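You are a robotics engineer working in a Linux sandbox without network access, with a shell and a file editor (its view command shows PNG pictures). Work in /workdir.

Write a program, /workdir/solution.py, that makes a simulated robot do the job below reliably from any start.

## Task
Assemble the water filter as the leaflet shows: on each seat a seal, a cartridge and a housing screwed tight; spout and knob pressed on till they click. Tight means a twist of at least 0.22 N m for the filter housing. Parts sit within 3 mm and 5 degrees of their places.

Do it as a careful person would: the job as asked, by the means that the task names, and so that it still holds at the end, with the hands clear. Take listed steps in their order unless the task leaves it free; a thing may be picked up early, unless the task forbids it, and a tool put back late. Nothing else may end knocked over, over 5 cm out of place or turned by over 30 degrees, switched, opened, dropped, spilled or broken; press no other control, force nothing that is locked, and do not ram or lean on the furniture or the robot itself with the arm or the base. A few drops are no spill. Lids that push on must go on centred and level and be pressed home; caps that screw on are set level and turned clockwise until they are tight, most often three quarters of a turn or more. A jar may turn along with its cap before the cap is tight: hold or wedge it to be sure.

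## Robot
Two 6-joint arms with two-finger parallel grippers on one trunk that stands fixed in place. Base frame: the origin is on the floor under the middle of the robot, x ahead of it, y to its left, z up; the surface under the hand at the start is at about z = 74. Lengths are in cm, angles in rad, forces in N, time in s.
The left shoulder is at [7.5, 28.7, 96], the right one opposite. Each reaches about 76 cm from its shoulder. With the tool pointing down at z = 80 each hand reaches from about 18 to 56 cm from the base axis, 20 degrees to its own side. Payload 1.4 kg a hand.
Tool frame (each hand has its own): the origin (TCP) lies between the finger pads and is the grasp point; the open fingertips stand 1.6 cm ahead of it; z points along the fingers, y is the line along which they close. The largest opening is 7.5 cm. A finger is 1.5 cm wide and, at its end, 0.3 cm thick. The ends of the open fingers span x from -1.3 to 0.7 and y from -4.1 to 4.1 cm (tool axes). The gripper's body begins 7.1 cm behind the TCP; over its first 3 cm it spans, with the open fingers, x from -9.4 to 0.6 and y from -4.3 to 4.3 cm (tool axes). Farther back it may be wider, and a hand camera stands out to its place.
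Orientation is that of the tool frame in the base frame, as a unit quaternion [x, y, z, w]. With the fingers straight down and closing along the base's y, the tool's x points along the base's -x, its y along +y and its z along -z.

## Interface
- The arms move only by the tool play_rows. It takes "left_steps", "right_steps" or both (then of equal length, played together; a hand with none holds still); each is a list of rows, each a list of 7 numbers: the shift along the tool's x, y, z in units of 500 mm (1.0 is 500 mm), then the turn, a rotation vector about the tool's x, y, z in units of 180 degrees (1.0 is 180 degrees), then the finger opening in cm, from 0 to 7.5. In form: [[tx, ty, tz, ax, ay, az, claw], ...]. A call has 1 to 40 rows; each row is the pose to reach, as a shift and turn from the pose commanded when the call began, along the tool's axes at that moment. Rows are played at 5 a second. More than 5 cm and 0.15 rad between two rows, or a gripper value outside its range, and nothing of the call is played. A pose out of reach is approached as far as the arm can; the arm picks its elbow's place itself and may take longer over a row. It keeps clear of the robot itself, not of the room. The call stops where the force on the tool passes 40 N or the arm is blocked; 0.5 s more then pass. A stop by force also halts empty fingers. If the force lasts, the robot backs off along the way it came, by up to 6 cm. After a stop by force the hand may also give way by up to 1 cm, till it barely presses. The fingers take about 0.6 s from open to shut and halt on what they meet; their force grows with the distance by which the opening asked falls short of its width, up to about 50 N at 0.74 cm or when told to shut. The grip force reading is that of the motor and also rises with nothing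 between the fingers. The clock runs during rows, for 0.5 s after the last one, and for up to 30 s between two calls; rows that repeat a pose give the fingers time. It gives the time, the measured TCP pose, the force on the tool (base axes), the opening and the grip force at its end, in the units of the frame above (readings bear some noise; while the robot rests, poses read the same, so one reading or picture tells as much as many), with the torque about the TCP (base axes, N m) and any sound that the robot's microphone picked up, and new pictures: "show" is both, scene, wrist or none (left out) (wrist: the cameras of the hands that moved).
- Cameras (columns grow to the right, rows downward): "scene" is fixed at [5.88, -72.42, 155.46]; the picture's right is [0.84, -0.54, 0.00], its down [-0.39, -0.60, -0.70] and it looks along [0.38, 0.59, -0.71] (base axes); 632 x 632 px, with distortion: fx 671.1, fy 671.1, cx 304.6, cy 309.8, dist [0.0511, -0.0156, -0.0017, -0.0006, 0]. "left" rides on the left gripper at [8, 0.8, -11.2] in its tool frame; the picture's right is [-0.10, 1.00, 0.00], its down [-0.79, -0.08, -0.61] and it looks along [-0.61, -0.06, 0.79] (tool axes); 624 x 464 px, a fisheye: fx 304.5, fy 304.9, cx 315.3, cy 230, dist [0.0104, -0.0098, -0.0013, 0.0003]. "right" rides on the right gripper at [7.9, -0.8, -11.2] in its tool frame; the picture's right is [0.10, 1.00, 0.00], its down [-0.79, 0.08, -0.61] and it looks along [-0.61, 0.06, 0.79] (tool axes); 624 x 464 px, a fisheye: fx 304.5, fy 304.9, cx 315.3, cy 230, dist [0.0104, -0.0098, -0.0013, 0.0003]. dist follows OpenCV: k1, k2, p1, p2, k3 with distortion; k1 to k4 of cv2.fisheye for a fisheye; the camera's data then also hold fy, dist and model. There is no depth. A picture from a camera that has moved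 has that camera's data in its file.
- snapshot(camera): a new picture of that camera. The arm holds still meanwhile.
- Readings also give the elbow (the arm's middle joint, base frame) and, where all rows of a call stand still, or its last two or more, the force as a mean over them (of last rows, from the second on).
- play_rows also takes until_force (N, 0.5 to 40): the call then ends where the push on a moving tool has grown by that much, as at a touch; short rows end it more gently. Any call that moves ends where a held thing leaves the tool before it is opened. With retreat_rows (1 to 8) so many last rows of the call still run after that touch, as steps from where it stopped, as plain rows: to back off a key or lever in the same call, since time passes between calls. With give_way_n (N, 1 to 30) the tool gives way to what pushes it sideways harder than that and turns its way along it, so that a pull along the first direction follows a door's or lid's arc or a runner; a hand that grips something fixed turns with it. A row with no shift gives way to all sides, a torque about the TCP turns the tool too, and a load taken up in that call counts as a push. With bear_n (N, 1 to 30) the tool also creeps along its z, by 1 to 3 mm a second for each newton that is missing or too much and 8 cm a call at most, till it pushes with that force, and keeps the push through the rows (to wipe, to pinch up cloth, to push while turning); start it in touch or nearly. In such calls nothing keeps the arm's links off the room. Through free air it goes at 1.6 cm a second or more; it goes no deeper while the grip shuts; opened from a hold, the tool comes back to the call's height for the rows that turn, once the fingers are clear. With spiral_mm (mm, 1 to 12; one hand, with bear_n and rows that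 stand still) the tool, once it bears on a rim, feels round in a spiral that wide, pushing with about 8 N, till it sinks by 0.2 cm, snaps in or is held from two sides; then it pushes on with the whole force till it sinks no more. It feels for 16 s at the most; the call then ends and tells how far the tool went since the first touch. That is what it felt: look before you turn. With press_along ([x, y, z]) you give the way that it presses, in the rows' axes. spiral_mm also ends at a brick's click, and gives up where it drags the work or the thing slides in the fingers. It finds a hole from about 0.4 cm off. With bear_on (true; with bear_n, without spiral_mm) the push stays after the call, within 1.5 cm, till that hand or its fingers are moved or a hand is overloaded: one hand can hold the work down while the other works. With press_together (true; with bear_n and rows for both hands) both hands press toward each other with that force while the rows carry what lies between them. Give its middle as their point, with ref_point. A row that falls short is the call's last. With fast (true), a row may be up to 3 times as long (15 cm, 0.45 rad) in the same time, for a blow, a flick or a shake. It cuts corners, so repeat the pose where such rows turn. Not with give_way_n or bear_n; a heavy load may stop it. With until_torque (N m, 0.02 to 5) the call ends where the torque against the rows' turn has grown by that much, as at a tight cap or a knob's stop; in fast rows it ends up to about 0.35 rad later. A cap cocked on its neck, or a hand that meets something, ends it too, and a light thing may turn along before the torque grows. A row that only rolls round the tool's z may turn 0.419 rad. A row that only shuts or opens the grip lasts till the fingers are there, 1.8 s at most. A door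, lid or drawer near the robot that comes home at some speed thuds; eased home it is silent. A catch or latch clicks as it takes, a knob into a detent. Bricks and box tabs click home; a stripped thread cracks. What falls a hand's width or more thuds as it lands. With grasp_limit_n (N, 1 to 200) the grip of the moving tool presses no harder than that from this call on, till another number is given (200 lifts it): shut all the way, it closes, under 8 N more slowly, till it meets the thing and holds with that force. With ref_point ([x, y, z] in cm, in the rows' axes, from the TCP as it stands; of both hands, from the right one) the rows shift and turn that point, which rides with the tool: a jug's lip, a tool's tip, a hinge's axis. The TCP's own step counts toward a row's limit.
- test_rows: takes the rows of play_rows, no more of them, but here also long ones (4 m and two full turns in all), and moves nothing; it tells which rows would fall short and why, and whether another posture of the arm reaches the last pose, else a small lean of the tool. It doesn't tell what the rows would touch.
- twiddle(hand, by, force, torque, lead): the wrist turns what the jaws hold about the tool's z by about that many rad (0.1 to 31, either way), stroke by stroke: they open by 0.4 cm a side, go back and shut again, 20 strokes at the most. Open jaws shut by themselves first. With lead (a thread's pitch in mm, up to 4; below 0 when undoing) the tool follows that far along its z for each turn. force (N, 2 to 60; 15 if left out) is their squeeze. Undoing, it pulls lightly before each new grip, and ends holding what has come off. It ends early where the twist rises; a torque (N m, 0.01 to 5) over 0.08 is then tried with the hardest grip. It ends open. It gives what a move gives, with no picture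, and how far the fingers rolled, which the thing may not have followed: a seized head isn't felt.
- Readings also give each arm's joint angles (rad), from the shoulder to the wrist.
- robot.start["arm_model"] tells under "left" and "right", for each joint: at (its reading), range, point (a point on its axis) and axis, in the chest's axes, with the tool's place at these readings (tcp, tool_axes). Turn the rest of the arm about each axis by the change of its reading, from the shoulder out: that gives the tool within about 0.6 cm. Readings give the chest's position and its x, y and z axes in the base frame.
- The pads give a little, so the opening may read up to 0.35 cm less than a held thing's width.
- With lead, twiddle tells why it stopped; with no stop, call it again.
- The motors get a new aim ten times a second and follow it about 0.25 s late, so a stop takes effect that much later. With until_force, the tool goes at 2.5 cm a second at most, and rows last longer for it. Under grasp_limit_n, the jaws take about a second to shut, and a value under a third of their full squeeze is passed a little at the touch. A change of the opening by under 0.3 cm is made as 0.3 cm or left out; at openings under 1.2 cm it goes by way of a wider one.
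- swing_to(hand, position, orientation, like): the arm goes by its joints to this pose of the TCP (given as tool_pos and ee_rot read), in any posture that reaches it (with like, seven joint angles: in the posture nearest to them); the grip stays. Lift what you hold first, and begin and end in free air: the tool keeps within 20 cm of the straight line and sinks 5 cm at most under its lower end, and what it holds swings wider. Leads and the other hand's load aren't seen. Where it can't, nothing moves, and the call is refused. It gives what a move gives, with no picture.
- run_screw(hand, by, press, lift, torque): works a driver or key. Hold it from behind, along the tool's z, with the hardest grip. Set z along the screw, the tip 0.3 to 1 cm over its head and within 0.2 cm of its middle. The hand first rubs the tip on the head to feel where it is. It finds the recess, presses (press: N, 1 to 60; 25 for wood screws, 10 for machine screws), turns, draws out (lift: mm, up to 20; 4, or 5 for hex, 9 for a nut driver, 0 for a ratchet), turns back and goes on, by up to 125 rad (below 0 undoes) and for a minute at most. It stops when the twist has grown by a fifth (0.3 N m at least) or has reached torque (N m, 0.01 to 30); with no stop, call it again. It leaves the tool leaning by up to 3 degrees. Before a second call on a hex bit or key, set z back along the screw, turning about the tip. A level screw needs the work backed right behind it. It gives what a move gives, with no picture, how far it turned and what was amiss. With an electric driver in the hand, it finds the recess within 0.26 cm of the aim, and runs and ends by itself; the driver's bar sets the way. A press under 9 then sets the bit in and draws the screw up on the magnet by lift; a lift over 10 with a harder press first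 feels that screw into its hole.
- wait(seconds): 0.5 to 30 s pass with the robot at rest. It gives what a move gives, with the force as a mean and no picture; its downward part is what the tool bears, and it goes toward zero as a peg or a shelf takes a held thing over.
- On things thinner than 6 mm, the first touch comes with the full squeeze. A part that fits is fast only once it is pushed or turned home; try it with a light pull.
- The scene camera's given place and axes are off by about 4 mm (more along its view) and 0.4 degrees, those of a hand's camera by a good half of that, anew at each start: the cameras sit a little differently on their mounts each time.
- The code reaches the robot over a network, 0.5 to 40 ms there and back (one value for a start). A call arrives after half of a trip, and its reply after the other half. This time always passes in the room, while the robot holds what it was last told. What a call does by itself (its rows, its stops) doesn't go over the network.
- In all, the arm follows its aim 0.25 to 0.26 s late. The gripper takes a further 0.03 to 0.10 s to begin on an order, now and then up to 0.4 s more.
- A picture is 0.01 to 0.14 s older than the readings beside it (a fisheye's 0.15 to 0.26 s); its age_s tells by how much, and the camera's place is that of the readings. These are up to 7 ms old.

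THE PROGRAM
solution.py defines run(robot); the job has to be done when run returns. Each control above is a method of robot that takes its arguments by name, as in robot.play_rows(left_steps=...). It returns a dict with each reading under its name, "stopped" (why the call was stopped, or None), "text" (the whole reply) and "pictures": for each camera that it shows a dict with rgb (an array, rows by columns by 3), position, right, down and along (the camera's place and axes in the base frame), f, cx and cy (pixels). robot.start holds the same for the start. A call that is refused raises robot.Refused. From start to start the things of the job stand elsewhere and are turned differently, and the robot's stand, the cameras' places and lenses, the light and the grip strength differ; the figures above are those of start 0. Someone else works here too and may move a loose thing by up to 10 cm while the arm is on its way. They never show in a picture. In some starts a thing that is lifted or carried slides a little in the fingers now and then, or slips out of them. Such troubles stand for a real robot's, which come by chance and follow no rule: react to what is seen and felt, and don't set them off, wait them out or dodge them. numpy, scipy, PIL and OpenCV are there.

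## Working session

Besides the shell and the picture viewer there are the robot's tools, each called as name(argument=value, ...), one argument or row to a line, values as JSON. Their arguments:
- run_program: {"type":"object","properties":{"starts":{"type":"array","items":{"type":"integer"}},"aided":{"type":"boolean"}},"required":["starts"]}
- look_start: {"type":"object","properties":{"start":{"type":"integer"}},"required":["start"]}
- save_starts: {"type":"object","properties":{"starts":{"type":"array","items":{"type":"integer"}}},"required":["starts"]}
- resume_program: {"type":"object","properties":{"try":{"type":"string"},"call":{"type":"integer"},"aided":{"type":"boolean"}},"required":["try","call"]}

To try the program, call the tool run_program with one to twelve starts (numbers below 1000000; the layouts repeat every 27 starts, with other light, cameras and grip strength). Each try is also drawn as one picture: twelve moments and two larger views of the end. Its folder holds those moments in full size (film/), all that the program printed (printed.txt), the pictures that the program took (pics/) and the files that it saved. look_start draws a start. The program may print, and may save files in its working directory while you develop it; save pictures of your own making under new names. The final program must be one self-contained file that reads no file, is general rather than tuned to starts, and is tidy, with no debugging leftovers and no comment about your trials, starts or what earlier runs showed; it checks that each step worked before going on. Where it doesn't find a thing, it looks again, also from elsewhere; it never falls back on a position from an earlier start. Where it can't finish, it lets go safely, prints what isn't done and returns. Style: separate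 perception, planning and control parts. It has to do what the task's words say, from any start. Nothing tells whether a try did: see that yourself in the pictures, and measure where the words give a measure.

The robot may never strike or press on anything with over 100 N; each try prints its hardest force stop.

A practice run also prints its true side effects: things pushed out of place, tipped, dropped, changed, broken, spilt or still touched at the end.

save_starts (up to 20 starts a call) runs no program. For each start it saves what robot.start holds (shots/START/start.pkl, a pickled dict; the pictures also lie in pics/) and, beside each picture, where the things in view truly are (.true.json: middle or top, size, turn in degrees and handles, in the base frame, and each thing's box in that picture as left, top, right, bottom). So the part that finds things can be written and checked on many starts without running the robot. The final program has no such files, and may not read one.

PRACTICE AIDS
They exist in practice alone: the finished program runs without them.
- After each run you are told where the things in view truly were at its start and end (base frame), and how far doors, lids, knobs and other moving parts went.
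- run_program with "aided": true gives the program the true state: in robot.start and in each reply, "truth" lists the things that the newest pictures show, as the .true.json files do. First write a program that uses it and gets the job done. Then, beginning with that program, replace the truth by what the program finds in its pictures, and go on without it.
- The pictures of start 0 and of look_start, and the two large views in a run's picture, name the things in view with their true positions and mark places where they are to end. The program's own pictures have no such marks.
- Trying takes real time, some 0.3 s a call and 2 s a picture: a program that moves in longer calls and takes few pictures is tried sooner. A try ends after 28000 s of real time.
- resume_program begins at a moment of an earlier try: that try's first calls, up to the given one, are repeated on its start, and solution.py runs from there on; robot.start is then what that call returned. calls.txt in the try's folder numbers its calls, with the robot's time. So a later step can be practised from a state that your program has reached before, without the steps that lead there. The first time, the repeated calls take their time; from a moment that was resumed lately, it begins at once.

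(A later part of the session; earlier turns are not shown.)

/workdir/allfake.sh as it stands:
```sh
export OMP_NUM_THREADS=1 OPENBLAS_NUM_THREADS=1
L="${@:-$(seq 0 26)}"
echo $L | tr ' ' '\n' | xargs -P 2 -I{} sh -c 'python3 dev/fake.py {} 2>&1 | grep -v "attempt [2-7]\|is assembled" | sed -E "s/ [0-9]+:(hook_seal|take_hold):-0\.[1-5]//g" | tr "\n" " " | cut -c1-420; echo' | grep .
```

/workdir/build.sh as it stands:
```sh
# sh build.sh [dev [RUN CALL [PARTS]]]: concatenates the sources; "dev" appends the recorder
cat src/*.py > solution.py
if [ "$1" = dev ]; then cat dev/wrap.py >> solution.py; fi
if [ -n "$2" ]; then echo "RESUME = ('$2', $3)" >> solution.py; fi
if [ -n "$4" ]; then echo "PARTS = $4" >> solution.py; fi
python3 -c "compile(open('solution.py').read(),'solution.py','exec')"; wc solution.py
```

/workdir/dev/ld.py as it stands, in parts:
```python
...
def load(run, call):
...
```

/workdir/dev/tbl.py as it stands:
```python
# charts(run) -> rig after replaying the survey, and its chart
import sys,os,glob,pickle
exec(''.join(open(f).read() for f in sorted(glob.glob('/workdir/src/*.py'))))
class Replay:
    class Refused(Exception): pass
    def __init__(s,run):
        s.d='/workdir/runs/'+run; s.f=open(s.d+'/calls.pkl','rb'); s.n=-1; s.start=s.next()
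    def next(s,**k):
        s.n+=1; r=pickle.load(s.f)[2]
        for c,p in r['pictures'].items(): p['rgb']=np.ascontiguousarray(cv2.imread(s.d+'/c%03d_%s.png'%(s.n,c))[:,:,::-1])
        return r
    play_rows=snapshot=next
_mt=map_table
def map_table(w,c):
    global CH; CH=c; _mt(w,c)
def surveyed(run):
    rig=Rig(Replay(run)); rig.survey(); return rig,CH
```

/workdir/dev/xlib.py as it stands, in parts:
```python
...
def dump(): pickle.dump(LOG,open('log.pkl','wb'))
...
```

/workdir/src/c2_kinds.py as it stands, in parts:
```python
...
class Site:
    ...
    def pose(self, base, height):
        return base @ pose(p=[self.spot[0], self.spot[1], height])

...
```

```bash
cd /workdir && python3 - <<'E'
import pickle
d=pickle.load(open('/tmp/ch_041_start121.pkl','rb')); print(d.keys()); print(d['things'][:3])
E
cat > dev/reg.py <<'E'
import sys,pickle
exec(open('/workdir/dev/tbl.py').read())
for run in sys.argv[1:]:
    try:
        rig,ch=surveyed(run)
    except Exception as e:
        print(run,'ERR',repr(e)); continue
    old=pickle.load(open('/tmp/ch_%s.pkl'%run,'rb'))['things']
    print(run, ' '.join('%s:%.2f'%(t.kind.name[:4],t.pose[2,2]) for t in rig.world.things), len(old), flush=True)
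    pickle.dump([(t.kind.name,t.pose) for t in rig.world.things],open('/tmp/new_%s.pkl'%run,'wb'))
E
grep -n "class World" -A25 src/*.py | head -60
```

```text
dict_keys(['wood', 'foreign', 'seen', 'table', 'points', 'things'])
[('filter base', array([[-0.08444203,  0.99642839,  0.        , 48.4820611 ],
       [-0.99642839, -0.08444203,  0.        ,  0.99472605],
       [ 0.        ,  0.        ,  1.        , 74.5       ],
       [ 0.        ,  0.        ,  0.        ,  1.        ]])), ('housing', array([[-2.40753269e-03,  5.96709382e-02,  9.98215199e-01,
         2.56902454e+01],
       [ 2.03413400e-04,  9.98218100e-01, -5.96706211e-02,
        -3.56820742e+01],
       [-9.99997081e-01,  5.93913765e-05, -2.41538057e-03,
         7.67494455e+01],
       [ 0.00000000e+00,  0.00000000e+00,  0.00000000e+00,
         1.00000000e+00]])), ('housing', array([[-1.29501736e-03, -7.06853850e-01,  7.07358437e-01,
         4.17417344e+01],
       [-1.41250988e-03,  7.07359617e-01,  7.06852444e-01,
        -3.13126481e+01],
       [-9.99998164e-01, -8.37645945e-05, -1.91448102e-03,
         7.67018878e+01],
       [ 0.00000000e+00,  0.00000000e+00,  0.00000000e+00,
         1.00000000e+00]]))]
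src/c2_kinds.py:262:class World:
src/c2_kinds.py-263-    """What is known of the table and of the things on it."""
src/c2_kinds.py-264-
src/c2_kinds.py-265-    def __init__(self):
src/c2_kinds.py-266-        self.base, self.things = None, []
src/c2_kinds.py-267-        self.walls = list(FURNITURE)
src/c2_kinds.py-268-        self.table = np.zeros((0, 3))     # points well inside the table's edges
src/c2_kinds.py-269-        self.on_table = True              # for each cell of a chart, whether a thing can lie there
src/c2_kinds.py-270-
src/c2_kinds.py-271-    def all(self, *states, kind=None):
src/c2_kinds.py-272-        return [thing for thing in self.things if thing.state in states and kind in (None, thing.kind)]
src/c2_kinds.py-273-
src/c2_kinds.py-274-    def lacks(self, kind):
src/c2_kinds.py-275-        return len(self.all(LOOSE, HELD, FITTED, kind=kind)) < INVENTORY[kind]
src/c2_kinds.py-276-
src/c2_kinds.py-277-    def add(self, thing):
src/c2_kinds.py-278-        """Enters a thing that has been found, in place of the nearest lost one of its kind."""
src/c2_kinds.py-279-        lost = self.all(LOST, kind=thing.kind)
src/c2_kinds.py-280-        if lost:
src/c2_kinds.py-281-            self.things.remove(min(lost, key=lambda other: norm(other.centre - thing.centre)))
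src/c2_kinds.py-282-            thing.strayed = True
src/c2_kinds.py-283-        self.things.append(thing)
src/c2_kinds.py-284-
src/c2_kinds.py-285-    def solids(self, *without):
src/c2_kinds.py-286-        """The obstacles. A lost thing counts as one until it has been found elsewhere."""
src/c2_kinds.py-287-        things = [thing for thing in self.all(LOOSE, LOST, FITTED) if thing not in without]
```

```bash
cd /workdir && export OMP_NUM_THREADS=1 OPENBLAS_NUM_THREADS=1 && time (ls runs | grep -E '^04[13]' | xargs -P 2 -n 3 python3 dev/reg.py)
```

```text
041_start121 filt:1.00 hous:-0.00 hous:-0.00 hous:-0.00 whit:1.00 blac:1.00 oran:1.00 knob:1.00 seal:1.00 seal:1.00 seal:1.00 spou:-0.06 seal:1.00 spou:1.00 14
041_start124 filt:1.00 hous:-0.00 hous:-0.00 hous:0.01 whit:1.00 blac:1.00 oran:1.00 knob:1.00 seal:1.00 seal:1.00 seal:1.00 spou:0.02 seal:1.00 spou:1.00 14
041_start122 filt:1.00 hous:0.00 hous:0.00 hous:0.01 whit:1.00 blac:1.00 oran:1.00 knob:1.00 seal:1.00 seal:1.00 seal:1.00 spou:-0.07 seal:1.00 spou:1.00 14
041_start125 filt:1.00 hous:0.00 hous:-0.00 hous:0.00 whit:1.00 blac:1.00 oran:1.00 knob:1.00 seal:1.00 seal:1.00 seal:1.00 spou:-0.09 seal:1.00 spou:1.00 14
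041_start123 filt:1.00 hous:0.00 hous:0.00 hous:0.01 whit:1.00 blac:1.00 oran:1.00 knob:1.00 seal:1.00 seal:1.00 seal:1.00 spou:-0.05 seal:1.00 spou:1.00 14
041_start126 filt:1.00 hous:0.00 hous:0.00 hous:0.00 whit:1.00 blac:1.00 oran:1.00 knob:1.00 seal:1.00 seal:1.00 seal:1.00 spou:0.00 seal:1.00 spou:1.00 14
041_start127 filt:1.00 hous:0.00 hous:0.00 hous:0.00 whit:1.00 blac:1.00 oran:1.00 knob:1.00 seal:1.00 seal:1.00 seal:1.00 spou:-0.05 seal:1.00 spou:1.00 14
041_start130 filt:1.00 hous:-0.00 hous:0.00 hous:0.00 whit:1.00 blac:1.00 oran:1.00 knob:1.00 seal:1.00 seal:1.00 seal:1.00 spou:-0.13 seal:1.00 spou:1.00 14
041_start128 filt:1.00 hous:0.01 hous:-0.00 hous:-0.00 whit:1.00 blac:1.00 oran:1.00 knob:1.00 seal:1.00 seal:1.00 seal:1.00 spou:-0.09 seal:1.00 spou:1.00 14
041_start131 filt:1.00 hous:-0.00 hous:-0.00 hous:0.01 whit:1.00 blac:1.00 oran:1.00 knob:1.00 seal:1.00 seal:1.00 seal:1.00 spou:-0.11 seal:1.00 spou:1.00 14
041_start129 filt:1.00 hous:-0.00 hous:0.00 hous:0.01 whit:1.00 blac:1.00 oran:1.00 knob:1.00 seal:1.00 seal:1.00 seal:1.00 spou:-0.16 seal:1.00 spou:1.00 14
041_start132 filt:1.00 hous:-0.00 hous:-0.00 hous:-0.00 whit:1.00 blac:1.00 oran:1.00 knob:1.00 seal:1.00 seal:1.00 seal:1.00 spou:-0.03 seal:1.00 spou:1.00 14
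043_start133 filt:1.00 hous:-0.00 hous:-0.00 hous:1.00 whit:1.00 blac:1.00 oran:1.00 knob:1.00 seal:1.00 seal:1.00 seal:1.00 spou:-0.14 seal:1.00 spou:1.00 14
043_start136 filt:1.00 hous:0.00 hous:-0.00 hous:0.01 whit:1.00 blac:1.00 oran:1.00 knob:1.00 seal:1.00 seal:1.00 seal:1.00 spou:-0.09 seal:1.00 spou:1.00 14
043_start134 filt:1.00 hous:0.00 hous:0.01 hous:-0.00 whit:1.00 blac:1.00 oran:1.00 knob:1.00 seal:1.00 seal:1.00 seal:1.00 spou:-0.06 seal:1.00 spou:1.00 14
043_start137 filt:1.00 hous:0.00 hous:0.00 hous:-0.00 whit:1.00 blac:1.00 oran:1.00 knob:1.00 seal:1.00 seal:1.00 seal:1.00 spou:-0.15 seal:1.00 spou:1.00 14
043_start135 filt:1.00 hous:0.01 hous:0.01 hous:0.00 whit:1.00 blac:1.00 oran:1.00 knob:1.00 seal:1.00 seal:1.00 seal:1.00 spou:-0.09 seal:1.00 spou:1.00 14
043_start138 filt:1.00 hous:0.01 hous:0.00 hous:-0.00 whit:1.00 blac:1.00 oran:1.00 knob:1.00 seal:1.00 seal:1.00 seal:1.00 spou:-0.07 seal:1.00 spou:1.00 14
043_start139 filt:1.00 hous:0.00 hous:0.00 hous:0.00 whit:1.00 blac:1.00 oran:1.00 knob:1.00 seal:1.00 seal:1.00 seal:1.00 spou:0.04 seal:1.00 spou:1.00 14
043_start142 filt:1.00 hous:0.01 hous:0.01 hous:-0.00 whit:1.00 blac:1.00 oran:1.00 knob:1.00 seal:1.00 seal:1.00 seal:1.00 spou:-0.02 seal:1.00 spou:1.00 14
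043_start140 filt:1.00 hous:0.01 hous:0.00 whit:1.00 blac:1.00 oran:1.00 knob:1.00 seal:1.00 seal:1.00 seal:1.00 spou:-0.01 seal:1.00 spou:1.00 13
043_start143 filt:1.00 hous:-0.00 hous:0.00 hous:0.01 whit:1.00 blac:1.00 oran:1.00 knob:1.00 seal:1.00 seal:1.00 seal:1.00 spou:-0.04 seal:1.00 spou:1.00 14
043_start141 filt:1.00 hous:0.00 hous:-0.00 hous:-0.00 whit:1.00 blac:1.00 oran:1.00 knob:1.00 seal:1.00 seal:1.00 seal:1.00 spou:-0.07 seal:1.00 spou:1.00 14
043_start144 filt:1.00 hous:0.00 hous:-0.00 hous:0.00 whit:1.00 blac:1.00 oran:1.00 knob:1.00 seal:1.00 seal:1.00 seal:1.00 spou:-0.09 seal:1.00 spou:1.00 14
real	1m56.922s
user	3m47.113s
sys	0m0.997s
```

```bash
cd /workdir && python3 - <<'E'
import pickle,glob,numpy as np
for f in sorted(glob.glob('/tmp/new_*')):
    run=f[9:-4]; new=pickle.load(open(f,'rb')); old=pickle.load(open('/tmp/ch_%s.pkl'%run,'rb'))['things']
    d=max(np.abs(a[1]-b[1]).max() for a,b in zip(new,old))
    print(run,len(new),len(old),round(d,3))
    if '133' in run:
        for n,T in new[:4]: print(n,T[:3,3].round(1),T[:3,2].round(2))
E
head -c 2500 runs/043_start133/out.txt; ls runs/043_start133 | head -20; ls shots | head -40 | tr '\n' ' '
```

```text
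041_start121 14 14 0.0
041_start122 14 14 0.0
041_start123 14 14 0.0
041_start124 14 14 0.0
041_start125 14 14 0.0
041_start126 14 14 0.0
041_start127 14 14 0.0
041_start128 14 14 0.0
041_start129 14 14 0.0
041_start130 14 14 0.0
041_start131 14 14 0.0
041_start132 14 14 0.0
043_start133 14 14 0.0
filter base [56.1 10.5 74.5] [0. 0. 1.]
housing [ 45.2 -42.2  76.7] [ 0.11  0.99 -0.  ]
housing [ 35.7 -31.8  76.7] [-0.55  0.83 -0.  ]
housing [ 50.5 -25.9  73.9] [-0.  0.  1.]
043_start134 14 14 0.0
043_start135 14 14 0.0
043_start136 14 14 0.0
043_start137 14 14 0.0
043_start138 14 14 0.0
043_start139 14 14 0.0
043_start140 13 13 0.0
043_start141 14 14 0.0
043_start142 14 14 0.0
043_start143 14 14 0.0
043_start144 14 14 0.0
 12 add housing [45.75 -37.26 76.63]  
 12 add housing [32.92 -27.69 76.66]  
 12 add housing [50.48 -25.84 78.84]  
 12 add white cartridge [32.36 21.8 77.74]  
 12 add black cartridge [54.95 35.23 77.71]  
 12 add orange cartridge [35.69 47.35 77.6]  
 12 add knob [29.42 27.52 74.83]  
 12 add seal [39.86 2.9 75.83]  
 12 add seal [41.51 -5.59 75.8]  
 12 add seal [38.19 11.12 75.78]  
 12 add spout [61.04 -27.91 75.88]  
 12 add seal rest [39.81 2.94 74.7]  
 12 add spout holder [59.73 -20.87 75.6]  
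 12 base [56.07 10.54 74.5] 100.3 [5, 5] lacks []
 12 bring_forward
 12 ===== seal on seat 3 t35 cpu11
 12 plan_leg left 0.1 [39.86 2.9 75.83] lean10 o1.3 -> site lean12 
 12 plan_leg left 0.0 [41.51 -5.59 75.8] lean9 o1.3 -> site lean12 
 12 plan_leg left 0.0 [38.19 11.12 75.78] lean9 o1.3 -> site lean12 
 14 sight_base [0.12 -0.22 0.18] 0.7 0.92/0.84 0.97/0.83  
 14 pick_up t50
 14  follow seal [0.19 -0.21 0.11] 1.00/1.00  
 15  follow seal [-0.07 -0.14 0.03] 0.99/0.93  
 17  shut w0.47 of 0.47 
 18  fit_held [-0.24 -0.09 -0.22] 4.4 0.98/0.67 w0.47 
 18 plan_leg left 0.0 [38.45 10.67 79.79] lean9 o1.3 -> site lean12 
 19 fit_held [-0.01 -0. 0.01] 0.2 1.00/0.67 w0.47 
 19 sight_base [-0.01 0.27 0.01] 0.5 0.98/0.89 0.94/0.89 held at [7.41 3.42 14.58] tilt [-5. 4.] 
 19 sight_base [-0.01 0.27 0.01] 0.5 0.98/0.89 0.94/0.89 held at [7.41 3.42 14.58] tilt [-5. 4.] 
 19 put_on t67
 20  fit_held [0.01 -0.01 -0.01] 0.4 1.00/0.67 w0.47 
 20  fit_held [0. -0. -0.01] 0.1 1.00/0.67 w0.47 
 20  sight_base [-0.05 -0.2 -0.] 0.1 0.96/0.79 held at [6.67 0.11 6.75] tilt [4. 1.] 
 21  fit_held [-0. -0. -0.] 0.2 1.00/0.67 w0.47 
 21  sight_base [0.04 -0.08 0.01] 0.0 0.93/0.82 held at [6.63 0.15 4.56] tilt [4. 1.] 
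 23  let_go lag [0.07 0.09 0.28]
 25 -- settle_seal t82
 26 sight_base [-0.08 0.13 -0.07] 0.7 0.98/0.96 0.94/0.93  
 26 fit_seated [0.08 -0.06 3.] tilt [-0. 2.] yaw 0 0.72/0.82 0.73/0.81 0.83/0.80  
 26 ===== seal on seat 1 t84 cpu12
 26 plan_leg right 0.5 [39.86 2.9 75.83] lean29 o1.3 -> site lean30 
 26 plan_leg right 0.5 [41.51 -5.59 75.8] lean29 o1.3 -> site lean30 
 29 sight_base [-0.01 0.13 0.26] 0.5 0.88/0.55 0.98/0.45  
 29 pick_up t94
 29  follow seal [-0.08 0.24 0.1] 0.99/1.00  
 30  follow seal [-0.07 0.05 0.1] 0.95/1.00  
 32  shut w0.51 of 0.47 
 33  fit_held [-0.12 0.07 -0.] 0.1 1.00/0.69 w0.49 
 33 plan_leg right 0.0 [39.86 3.36 80.14] lean30 o1.3 -> site lean31 
 34 fit_held [-0.02 -0. 0.02] 0.1 1.00/0.69 w0.49 
 34 sight_base [-0.02 0.01 0.05] 0.4 0c000_left.png
c000_right.png
c000_scene.png
c002_left.png
c003_left.png
c004_left.png
c005_left.png
c007_right.png
c008_right.png
c009_right.png
c010_right.png
c012_scene.png
c014_left.png
c015_left.png
c018_left.png
c019_left.png
c020_left.png
c021_left.png
c026_left.png
c029_right.png
0 1 10 11 12 13 14 15 16 17 18 19 2 20 21 22 23 24 25 26 27 28 29 3 30 31 32 33 34 35 36 37 38 39 4 5 6 7 8 9 
```

```bash
cd /workdir && time sh allfake.sh
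```

```text
layout 1 t1015 calls 340 pics 106 cpu 9 23:let_go:-0.1 38:let_go:-0.1 294:take_hold:-0.8 
layout 0 t1142 calls 383 pics 124 cpu 20 51:let_go:-0.1 242:set_on_neck:-0.6 
layout 2 t1057 calls 339 pics 118 cpu 17 23:let_go:-0.1 38:let_go:-0.1 51:let_go:-0.1 283:travel:-2.2 
layout 3 t1123 calls 410 pics 113 cpu 13 49:hook_seal:-0.6 
layout 4 t1145 calls 377 pics 128 cpu 25 23:let_go:-0.1 38:let_go:-0.1 323:set_down:-0.1 
layout 5 t1167 calls 402 pics 128 cpu 23 348:set_down:-0.1 
layout 6 t1052 calls 340 pics 113 cpu 12 23:let_go:-0.1 36:let_go:-0.1 51:let_go:-0.1 
layout 7 t1183 calls 396 pics 133 cpu 19 31:set_down:-0.1 45:let_go:-0.1 
layout 8 t1122 calls 401 pics 117 cpu 15 
layout 10 t1043 calls 353 pics 113 cpu 14 38:let_go:-0.1 299:set_down:-0.2 
layout 9 t1059 calls 344 pics 116 cpu 23 23:let_go:-0.1 38:let_go:-0.1 51:let_go:-0.1 
layout 11 t1123 calls 384 pics 122 cpu 15 51:let_go:-0.1 319:set_down:-0.2 
layout 12 t1083 calls 341 pics 118 cpu 16 23:let_go:-0.1 36:let_go:-0.1 49:let_go:-0.1 
layout 13 t1043 calls 348 pics 113 cpu 16 23:let_go:-0.1 36:let_go:-0.1 51:let_go:-0.1 293:set_down:-0.6 294:let_go:-0.3 
layout 14 t1039 calls 327 pics 116 cpu 16 23:let_go:-0.1 36:let_go:-0.1 49:let_go:-0.1 
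layout 16 t1046 calls 339 pics 118 cpu 13 23:let_go:-0.1 36:let_go:-0.1 51:let_go:-0.1 284:set_down:-0.1 
layout 15 t1100 calls 351 pics 123 cpu 21 23:let_go:-0.1 38:let_go:-0.1 52:let_go:-0.1 
layout 18 t1158 calls 413 pics 115 cpu 13 
layout 17 t1073 calls 357 pics 116 cpu 18 23:let_go:-0.1 36:let_go:-0.1 
layout 19 t1054 calls 326 pics 118 cpu 15 23:let_go:-0.1 36:let_go:-0.1 49:let_go:-0.1 271:set_down:-0.1 
layout 20 t994 calls 326 pics 106 cpu 16 23:let_go:-0.1 38:let_go:-0.1 52:let_go:-0.1 
layout 21 t1049 calls 346 pics 116 cpu 14 23:let_go:-0.1 38:let_go:-0.1 51:let_go:-0.1 
layout 22 t1128 calls 378 pics 123 cpu 17 320:set_down:-0.3 
layout 23 t1028 calls 361 pics 110 cpu 12 328:set_down:-0.1 
layout 24 t998 calls 333 pics 106 cpu 8 23:let_go:-0.1 38:let_go:-0.1 52:let_go:-0.1 
layout 25 t1011 calls 353 pics 105 cpu 11 23:let_go:-0.1 319:set_down:-0.4 
layout 26 t1068 calls 343 pics 121 cpu 25 23:let_go:-0.1 36:let_go:-0.1 49:let_go:-0.1 216:set_down:-0.1 
real	4m0.030s
user	7m8.576s
sys	0m26.712s
```

```bash
cd /workdir && sh build.sh && python3 - <<'E'
import ast,re,collections
s=open('solution.py').read(); t=ast.parse(s)
names=collections.Counter(re.findall(r'[A-Za-z_][A-Za-z_0-9]*',re.sub(r'""".*?"""','',re.sub(r'#.*','',s),flags=re.S)))
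for n in ast.walk(t):
    if isinstance(n,(ast.FunctionDef,ast.ClassDef)) and names[n.name]<2: print('unused def',n.name)
    if isinstance(n,ast.Name) and isinstance(n.ctx,ast.Store) and names[n.id]<2: print('unused var',n.id,n.lineno)
    if isinstance(n,ast.Attribute) and isinstance(n.ctx,ast.Store) and names[n.attr]<2: print('unused attr',n.attr,n.lineno)
    if isinstance(n,ast.FunctionDef):
        used={m.id for m in ast.walk(n) if isinstance(m,ast.Name) and isinstance(m.ctx,ast.Load)}
        for a in n.args.args:
            if a.arg not in used and a.arg not in('self','_'): print('unused arg',n.name,a.arg)
        for m in ast.walk(n):
            if isinstance(m,ast.Name) and isinstance(m.ctx,ast.Store) and m.id not in used and m.id!='_': print('unused local',n.name,m.id)
print(max(map(len,s.splitlines())), [i+1 for i,l in enumerate(s.splitlines()) if len(l)>120])
E
grep -n "print(\|open(\|import " solution.py; grep -n -i "trial\|start [0-9]\|debug\|earlier run\|truth\|TODO" solution.py; head -30 solution.py
```

```text
  2741  16716 129831 solution.py
unused arg deck_outline eye
unused arg board_outline eye
unused arg finger_outline eye
unused def run
unused def __getitem__
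unused def __add__
124 [659, 823, 1091, 1482, 1483, 1523]
6:import contextlib
7:import itertools
8:from dataclasses import dataclass
9:from functools import cached_property, partial
11:import cv2
12:import numpy as np
13:from scipy.ndimage import gaussian_filter1d
14:from scipy.spatial.transform import Rotation
2683:            print(f"{site.name}, attempt {attempt + 1}: {mishap}")
2697:            print(f"setting a part aside: {mishap}")
2708:            print(f"bringing a part forward: {mishap}")
2739:        print(f"stopped: {mishap}")
2741:    print("Not done: " + ", ".join(missing) if missing else "The water filter is assembled.")
"""Assembles the water filter: three seals, three cartridges, three housings, knob and spout.

The program has five parts: geometry, models (parts and arms), perception, planning and control,
followed by the task that ties them together. Lengths are in cm, angles in rad, forces in N.
"""
import contextlib
import itertools
from dataclasses import dataclass
from functools import cached_property, partial

import cv2
import numpy as np
from scipy.ndimage import gaussian_filter1d
from scipy.spatial.transform import Rotation

cv2.setNumThreads(1)


class Mishap(Exception):
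    """Something did not go as planned; the step may be tried again."""


class BadGrip(Mishap):
    """The part has to be set down and taken anew before the step is tried again."""


# ======================================================================================
# Geometry
# ======================================================================================
```

```bash
cd /workdir && cat src/j_task.py
```

```text
# ======================================================================================
# The task
# ======================================================================================

ATTEMPTS = 7
FINISHES = {SEAL: settle_seal, HOUSING: screw_tight, KNOB: press_home, SPOUT: press_home}


def choose_leg(rig, site):
    """The best way to bring a loose part of the right kind to a site.

    One that lies on the site goes first. If the fingers can't get at it, it has to do where it is.
    """
    world = rig.world
    for searched in (False, True):
        landed = [thing for thing in world.all(LOOSE, kind=site.kind) if site.bears(world.base.pose, thing)]
        things = landed or world.all(LOOSE, kind=site.kind)
        legs = [plan_leg(world, rig.models, thing, site) for thing in things]
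        legs = legs if any(legs) else [plan_rescue(world, rig.models, thing) for thing in things]
        if any(legs):
            return min(filter(None, legs), key=lambda leg: leg.price)
        if landed:
            return site.receive(world.base.pose, landed[0])
        if not searched:
            for thing in things:        # it may not lie as it seemed to
                thing.state = LOST
            rig.search(site.kind)
    raise Mishap(f"no {site.kind.name} was found within reach")


def choose_rescue(rig):
    """The best way to take up any part that is hemmed in, or None."""
    things = [thing for thing in rig.world.all(LOOSE) if thing.kind.grasps and hemmed_in(rig.world, rig.models, thing)]
    legs = [plan_rescue(rig.world, rig.models, thing) for thing in things]
    return min(filter(None, legs), key=lambda leg: leg.price, default=None)


def fetch(rig, choose):
    """Takes a chosen part in hand, after checking from above that all is still in its place."""
    rig.search_lost()
    leg = choose()
    for _ in range(4):
        if leg is None:
            return
        arm, place = rig.arms[leg.side], leg.thing.centre
        views = rig.views(arm, place, leg.thing, backed(leg.take), leg.opening)
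        view = next(views)
        changed = review(rig.world, view)
        if leg.thing.kind is SPOUT:
            views = [view, *views]
            triangulate(rig.world, views)
            view, changed = views[-1], True
        if changed:
            rig.search_lost()
            leg = choose()
        if leg and leg.side == arm.side and leg.opening == arm.opening and norm(leg.thing.centre - place) < 4:
            return pick_up(rig, leg, view)
    raise Mishap("things do not stay in their places")


def deliver(rig, arm, site, direct):
    """Takes the held part to its site, or to a place on the table where it can be taken in a better way."""
    world, thing = rig.world, arm.load
    for _ in range(4):
        leg = site and plan_leg(world, rig.models, thing, site, arm.side, arm.grasp, direct)
        leg = leg or plan_rest(world, rig.models, arm.side, thing, arm.grasp)
        grip, goal = arm.grip, leg.leave @ arm.grip
        for view in rig.views(arm, goal[:3, 3], like=leg.leave):
            changed = review(world, view)
            base = sight_base(world, view) if leg.stop.site else world.base.pose
            if base is not None:
                break
        else:
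            raise Mishap("the filter base is not in sight")
        distance, angle = gap(grip, arm.grip)
        if not changed and distance < 0.6 and angle < 8 * DEG:
            leg.leave = goal @ inv(arm.grip)
            return put_on(rig, arm, leg, base) if leg.stop.site else set_down(rig, arm, leg)
    raise Mishap("things do not stay in their places")


def holder(rig):
    """The arm that holds a part, if any. A part that has slipped out is noted as lost."""
    for arm in rig.arms.values():
        if arm.load and arm.holds:
            return arm
        if arm.load:
            arm.load.pose = arm.tool @ arm.grip
            arm.load.pose[2, 3], arm.load.state = TABLE, LOST
            arm.load = None
    return None


def dropped_on(world, site):
    """A part that has just slipped from the hand over a site, if any."""
    return next((thing for thing in world.all(LOST, kind=site.kind)
                 if thing.kind.round and not thing.sought and site.bears(world.base.pose, thing, 6)), None)


def doubt_ends(arm):
    """Takes a part that has strayed, and does not go on, to be the other way round than it seemed."""
    if arm and arm.load.strayed and arm.load.kind.upturned is not None:
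        arm.grip = arm.grip @ arm.load.kind.upturned


def fit(rig, site):
    """Fits one part and tells whether that worked."""
    failures = 0
    for attempt in range(ATTEMPTS):
        try:
            if not holder(rig) and (thing := dropped_on(rig.world, site)):
                site.receive(rig.world.base.pose, thing)
            for _ in range(4):
                if site.thing is None and not holder(rig):
                    fetch(rig, partial(choose_leg, rig, site))
                    failures = 0
                if arm := holder(rig):
                    deliver(rig, arm, site, direct=failures < 2)
            if site.thing is None:
                raise Mishap(f"the {site.kind.name} finds no way to its site")
            FINISHES.get(site.kind, confirm_seated)(rig, rig.busy, site)
            return True
        except Mishap as mishap:
            print(f"{site.name}, attempt {attempt + 1}: {mishap}")
            failures += 1
            if isinstance(mishap, BadGrip):
                failures += 1
                doubt_ends(holder(rig))
    return False


def empty_hands(rig):
    for _ in range(3):
        try:
            if arm := holder(rig):
                deliver(rig, arm, None, direct=False)
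        except Mishap as mishap:
            print(f"setting a part aside: {mishap}")


def bring_forward(rig):
    """Lays those parts out in the open that could not be taken well when their turn comes."""
    for _ in range(ATTEMPTS):
        try:
            fetch(rig, partial(choose_rescue, rig))
            if not holder(rig):
                return
        except Mishap as mishap:
            print(f"bringing a part forward: {mishap}")
        empty_hands(rig)


def farthest_first(world, sites):
    """Sites in such an order that no part is carried over those that have been fitted."""
    places = [thing.centre for thing in world.all(LOOSE) if any(thing.kind is site.kind for site in sites)]
    source = np.mean(places, 0) if places else world.base.centre
    return sorted(sites, key=lambda site: -norm(site.pose(world.base.pose, 0)[:3, 3] - source))


def assemble(rig, sites, done):
    """Follows the leaflet. The middle housing goes first, while there is room to turn it."""
    seals, cartridges, housings = sites[:3], sites[3:6], sites[6:9]
    bring_forward(rig)
    for step in (seals, cartridges, housings[1:2], housings[::2], sites[9:10], sites[10:]):
        for site in farthest_first(rig.world, step):
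            inside = [other for other in seals + cartridges if site in housings and (other.spot == site.spot).all()]
            if done.issuperset(inside) and fit(rig, site):
                done.add(site)
            empty_hands(rig)


def run(robot):
    rig, sites, done = Rig(robot), [Site(*row) for row in SITES], set()
    try:
        rig.survey()
        assemble(rig, sites, done)
        for arm in rig.arms.values():
            rig.park(arm)
    except Mishap as mishap:
        print(f"stopped: {mishap}")
    missing = [site.name for site in sites if site not in done]
    print("Not done: " + ", ".join(missing) if missing else "The water filter is assembled.")
```

```bash
cd /workdir && cat src/h_control.py; for n in 659 823 1091 1482 1483 1523; do sed -n "$((n-1)),$((n+1))p" solution.py; echo --; done
```

```text
# ======================================================================================
# Control: the motions of one arm
# ======================================================================================

class Arm:
    """Moves an arm by its joint angles. Poses are true ones, as far as the arm's model knows them."""

    SHAKE = 2.2 * DEAD_BAND * [1, 1, -1, 1, 1, 1]

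    def __init__(self, robot, side):
        self.robot, self.side, self.reading = robot, side, robot.start
        self.model = ArmModel(robot.start, side)
        self.aim, self.opening = self.joints, WIDEST
        self.load, self.grip = None, None       # the thing in the hand, and its pose in the tool's frame
        self.held_width, self.open_width = None, None
        self.clicks = 0

    @property
    def joints(self):
        return self.model.motor_state(self.reading)

    @property
    def tool(self):
        return self.model.tool(self.joints)

    @property
    def command(self):
        return self.model.tool(self.aim)

    @property
    def holds(self):
        return abs(self.reading[self.side + "_opening"] - self.held_width) < 0.3

    @property
    def twist(self):
        """The torque about the upright with which the work resists a clockwise turn (N m)."""
        return self.reading[self.side + "_ft_torque"][2]

    @property
    def load_balls(self):
        if self.load is None:
            return NO_LOAD
        return np.c_[apply(self.grip, self.load.kind.balls[:, :3]), self.load.kind.balls[:, 3]]

    @property
    def grasp(self):
        return grasps([(inv(self.grip), self.held_width, self.open_width, 0.0)])

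    def play(self, path, opening=None, may_stop=False, show="none", **options):
        """Plays a list of postures and tells why that ended early, if it may and did."""
        self.opening = self.opening if opening is None else float(opening)
        for first in range(0, len(path), 40):
            part = np.array(path[first:first + 40])
            moves = inv(self.model.nominal.tool(self.aim)) @ self.model.nominal.tool(part)
            rows = np.c_[moves[:, :3, 3] / 50, rotvec(moves[:, :3, :3]) / np.pi, np.full(len(part), self.opening)]
            try:
                self.reading = self.robot.play_rows(**{self.side + "_steps": rows.tolist()}, **options,
                                                    show=show if first + 40 >= len(path) else "none")
            except self.robot.Refused as refusal:
                raise Mishap(f"a move was refused: {refusal}") from None
            self.clicks += any(sound in str(self.reading.get("heard")) for sound in ("snap", "click"))
            stop = self.reading["stopped"] or ("out of reach" if "out of reach" in self.reading["text"] else None)
            self.aim = self.joints if stop else part[-1]
            if stop and not may_stop:
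                raise Mishap(f"the {self.side} arm stopped: {stop}")
            if stop:
                return stop
        return None

    def line(self, *tools, step=2.0):
        """The postures that lead straight from pose to pose."""
        poses = []
        for a, b in itertools.pairwise((self.command,) + tools):
            distance, angle = gap(a, b)
            poses += list(between(a, b, int(max(distance / step, angle / 0.1)) + 1))
        path, margin = self.model.solve(np.array(poses))
        if margin.min() < min(self.model.solve(self.command)[1], 0) - 0.02:
            raise Mishap(f"a pose is beyond the {self.side} arm's reach")
        return list(path)

    def shaken(self, path):
        """A path followed by a fading shake, which frees the joints from their friction."""
        end = path[-1] if path else self.aim
        return path + [end + self.SHAKE * (1 - i / 6) * (-1) ** i for i in range(6)] + [end, end]

    def trembling(self, path, strength):
        """A path with a tremble laid over it, which keeps the joints from sticking."""
        return [q + strength * self.SHAKE * (-1) ** i for i, q in enumerate(path)]

    def settle(self, path, **options):
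        """Comes to rest in free air, exactly at the end of a path."""
        self.play(self.shaken(path), **options)
        self.aim = self.joints

    def reach(self, *tools, step=1.2, **options):
        """Goes straight through poses and makes sure that nothing kept the hand from the last."""
        self.play(self.shaken(self.line(*tools, step=step)), **options)
        if gap(self.tool, tools[-1])[0] > 0.9:
            raise Mishap(f"something is in the way of the {self.side} hand")
        self.aim = self.joints

    def slide(self, *tools, step=0.4):
        """Goes through poses in light touch with something."""
        path = self.line(*tools, step=step)
        self.play(self.trembling(path, 0.6) + path[-1:] * 2)

    def shut(self, width, squeeze):
        """Grips something of a known width."""
        self.held_width, self.open_width = width, self.opening
        self.play([self.aim] * 2, 0, grasp_limit_n=squeeze)
        if not self.holds:
            raise Mishap(f"the {self.side} hand missed its grip")

    def release(self):
        """Takes the strain off what is gripped and opens the fingers."""
        if abs(self.joints - self.aim).max() > 1.5 * DEG:
            self.play(paced(self.model, [self.aim, self.joints]), may_stop=True)
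        self.play([self.aim] * 2, self.open_width, may_stop=True)
        self.load = None

    def withdraw(self, tool):
        """Goes straight to a pose to get clear, as far as the arm's reach allows."""
        path, margin = self.model.solve(between(self.command, tool, int(gap(self.command, tool)[0] / 1.5) + 2))
        path = list(path[:max(np.cumprod(margin > -0.02).sum(), 1)])
        self.play(path + path[-1:], may_stop=True)

    def press(self, force, point):
        """Builds up a force on a point and takes it back at once."""
        ends = [self.aim, self.model.pushing(self.joints, force, point)]
        ramp = paced(self.model, ends, 1.8, 0.06)
        if len(ramp) > 19:
            ramp = paced(self.model, ends, 3.5, 0.12)
        self.play(ramp + ramp[::-1] + [self.joints], may_stop=True)


# ======================================================================================
# Control: travelling and looking
# ======================================================================================

class Rig:
    """The two arms and the cameras. One arm works at a time, while the other waits at its side."""

    def __init__(self, robot):
        self.robot, self.world = robot, World()
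        self.arms = {side: Arm(robot, side) for side in SIDES}
        self.models = {side: arm.model for side, arm in self.arms.items()}
        self.eyes = Eyes(robot.start, self.models)

    @property
    def busy(self):
        """The arm that moved last."""
        return max(self.arms.values(), key=lambda arm: arm.reading["time"])

    def mate(self, arm):
        return next(other for other in self.arms.values() if other is not arm)

    def obstacles(self, arm):
        mate = self.mate(arm)
        return self.world.solids(arm.load) + arm_solids(mate.model, mate.joints)

    def route(self, arm, tool):
        goal, margin = arm.model.solve(tool)
        if margin < -0.02:
            raise Mishap(f"a pose is beyond the {arm.side} arm's reach")
        opening = arm.held_width if arm.load else arm.opening
        return paced(arm.model, plan_transit(arm.model, arm.aim, goal, opening, arm.load_balls, self.obstacles(arm)))

    def park(self, arm):
        if gap(arm.tool, parking(arm.side))[0] > 3:
            arm.play(self.route(arm, parking(arm.side)))

    def travel(self, arm, tool, opening=None):
        """Takes a hand to a pose, sets its fingers there and gives its camera's view."""
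        self.park(self.mate(arm))
        path = self.route(arm, tool)
        if opening is not None and opening != arm.opening:
            arm.play(path)
            path = []
        arm.settle(path, opening=opening, show="wrist")
        return self.look(arm)

    def look(self, arm):
        """The view in an arm's latest picture. A part in the hand is measured in it, and masked."""
        view = self.eyes.view(arm.side, arm.reading["pictures"][arm.side], arm.reading)
        if arm.load:
            if not arm.holds:
                raise Mishap(f"the {arm.load.kind.name} has slipped from the hand")
            arm.grip = fit_held(self.world, view, arm.load, arm.grip)
            arm.load.pose = view.tool @ arm.grip
            view.cover([solid.surface(0.15) for solid in arm.load.solids])
        return view

    def views(self, arm, target, subject=None, like=None, opening=None, distance=12.0):
        """Views of a point from up to three places, with the arm near the tool pose `like`."""
        self.park(self.mate(arm))
        posture = arm.aim if like is None else arm.model.solve(like)[0]
        screens = [solid for thing in self.world.all(LOOSE, FITTED) if thing not in (subject, self.world.base)
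                   for solid in thing.solids]
        eyes = []
        for _ in range(3):
            price, tool = plan_view(arm.model, target, distance, posture, self.obstacles(arm), screens,
                                    arm.load_balls, eyes)
            if not np.isfinite(price):
                break
            view = self.travel(arm, tool, opening)
            eyes.append(view.eye)
            yield view
        if not eyes:
            raise Mishap(f"the {arm.side} hand finds no place to look from")

    def tour(self, shift=(0, 0, 0)):
        """Views of the whole table from both hands and, last, from the scene camera."""
        views = []
        for arm in self.arms.values():
            views += [self.travel(arm, tool, WIDEST) for tool in survey_poses(arm.model, shift)]
        self.park(self.busy)
        picture = self.robot.snapshot(camera="scene")["pictures"]["scene"]
        return views + [self.eyes.view("scene", picture, self.busy.reading)]

    def survey(self):
        """Finds the filter base, calibrates the arms on it and charts the table."""
        start = self.robot.start
        views = [self.eyes.view(side, start["pictures"][side], start) for side in SIDES]
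        for shift in SURVEY_SHIFTS:
            *more, scene = self.tour(shift)
            views += more
            if sight := first_sight(self.models, views, scene):
                break
        else:
            raise Mishap("the filter base was not found")
        self.world.place_base(calibrate(list(self.models.values()), *sight))
        aim_scene(scene, self.world.base.pose)
        for view in views:
            view.camera = self.models[view.side].camera(view.joints)
        chart = chart_of(self.world, views + [scene])
        complete(self.world, chart)
        map_table(self.world, chart)

    def sweeps(self, places):
        """Sets of views: round each of some places, then over the whole table."""
        for place in places:
            with contextlib.suppress(Mishap):
                yield list(self.views(self.arms[SIDES[int(place[1] < 0)]], place, opening=WIDEST, distance=20))
        for shift in SURVEY_SHIFTS[::-1]:
            views = self.tour(shift)
            aim_scene(views[-1], self.world.base.pose, self.world.blockers(self.world.base))
            yield views

    def search(self, kind):
        """Looks for things of a kind, with empty hands, till one is found."""
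        world, known = self.world, len(self.world.all(LOOSE, kind=kind))
        for thing in world.all(LOST, kind=kind):
            thing.sought = True
        for views in self.sweeps([thing.centre for thing in world.all(LOST, kind=kind)]):
            complete(world, chart_of(world, views))
            if len(world.all(LOOSE, kind=kind)) > known:
                return

    def search_lost(self):
        """Looks for the parts that have gone from their places, so that none stands in the way unseen."""
        for kind in INVENTORY:
            if kind.grasps and not all(thing.sought for thing in self.world.all(LOST, kind=kind)):
                self.search(kind)
                round=True, floors=(0, 3.6), upturned=on_head(1.9),
                turning=grasps((across(1.25, lean, 0.45), 2.68, 4.6, lean / 40) for lean in (0, 10, 20, 30, 38, 45, 52)),
                far=stretched((1.45,), (0.1, 0.4), 2.68, 4.2, (0, -7, 7, -14, 14)))
--
              frames[3][:3, 3], apply(frames[-1], [-4.4, 0, -14])]
    hand = [box((-10, 1.5), (-6.5, 6.5), (-17, -5)), box((-5, 1), (-5.5, 5.5), (-5, 2)), box((0, 11), (-2, 2), (-14, -9))]
    return ([rod(5, a - 3 * unit(b - a), b + 3 * unit(b - a)) for a, b in itertools.pairwise(joints)]
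--
        distance = np.min([solid.distance(grid) for solid in solids], (0, 3))
        inside, around = [np.float32(m / m.sum()) for m in (distance < 0.12, (distance > 0.85) & (distance < 0.85 + belt))]
        share = self.share(colour, height)
--
        points = apply(batch, spine)
        side, pixel = unit(np.cross(way @ np.swapaxes(batch[:, :3, :3], 1, 2), points)), norm(points)[..., None] / view.f
        pixels = view.pixels(np.array([[points + s * side * (0.4 + k * pixel) for s in (1, -1)] for k in (-1.3, 1.3, 3.9)]))
--
        side, pixel = unit(np.cross(way @ np.swapaxes(batch[:, :3, :3], 1, 2), points)), norm(points)[..., None] / view.f
        pixels = view.pixels(np.array([[points + s * side * (0.4 + k * pixel) for s in (1, -1)] for k in (-1.3, 1.3, 3.9)]))
        steps = np.minimum(norm(np.diff(view.sample(soft, pixels).astype(np.float32), axis=0)) / 28, 1)
--
CAMERA = balls(0.65, box_corners((-0.5, 0.5), (-0.5, 0.5), (-0.3, -1.55)))
LINKS = ((2, balls(4.0, np.linspace([6, 0, 6], [20, 0, 6], 3))), (3, balls(4.5, 0 * X)), (4, balls(3.8, [0 * X, 5 * X])))
NO_LOAD = np.zeros((0, 4))
--
```

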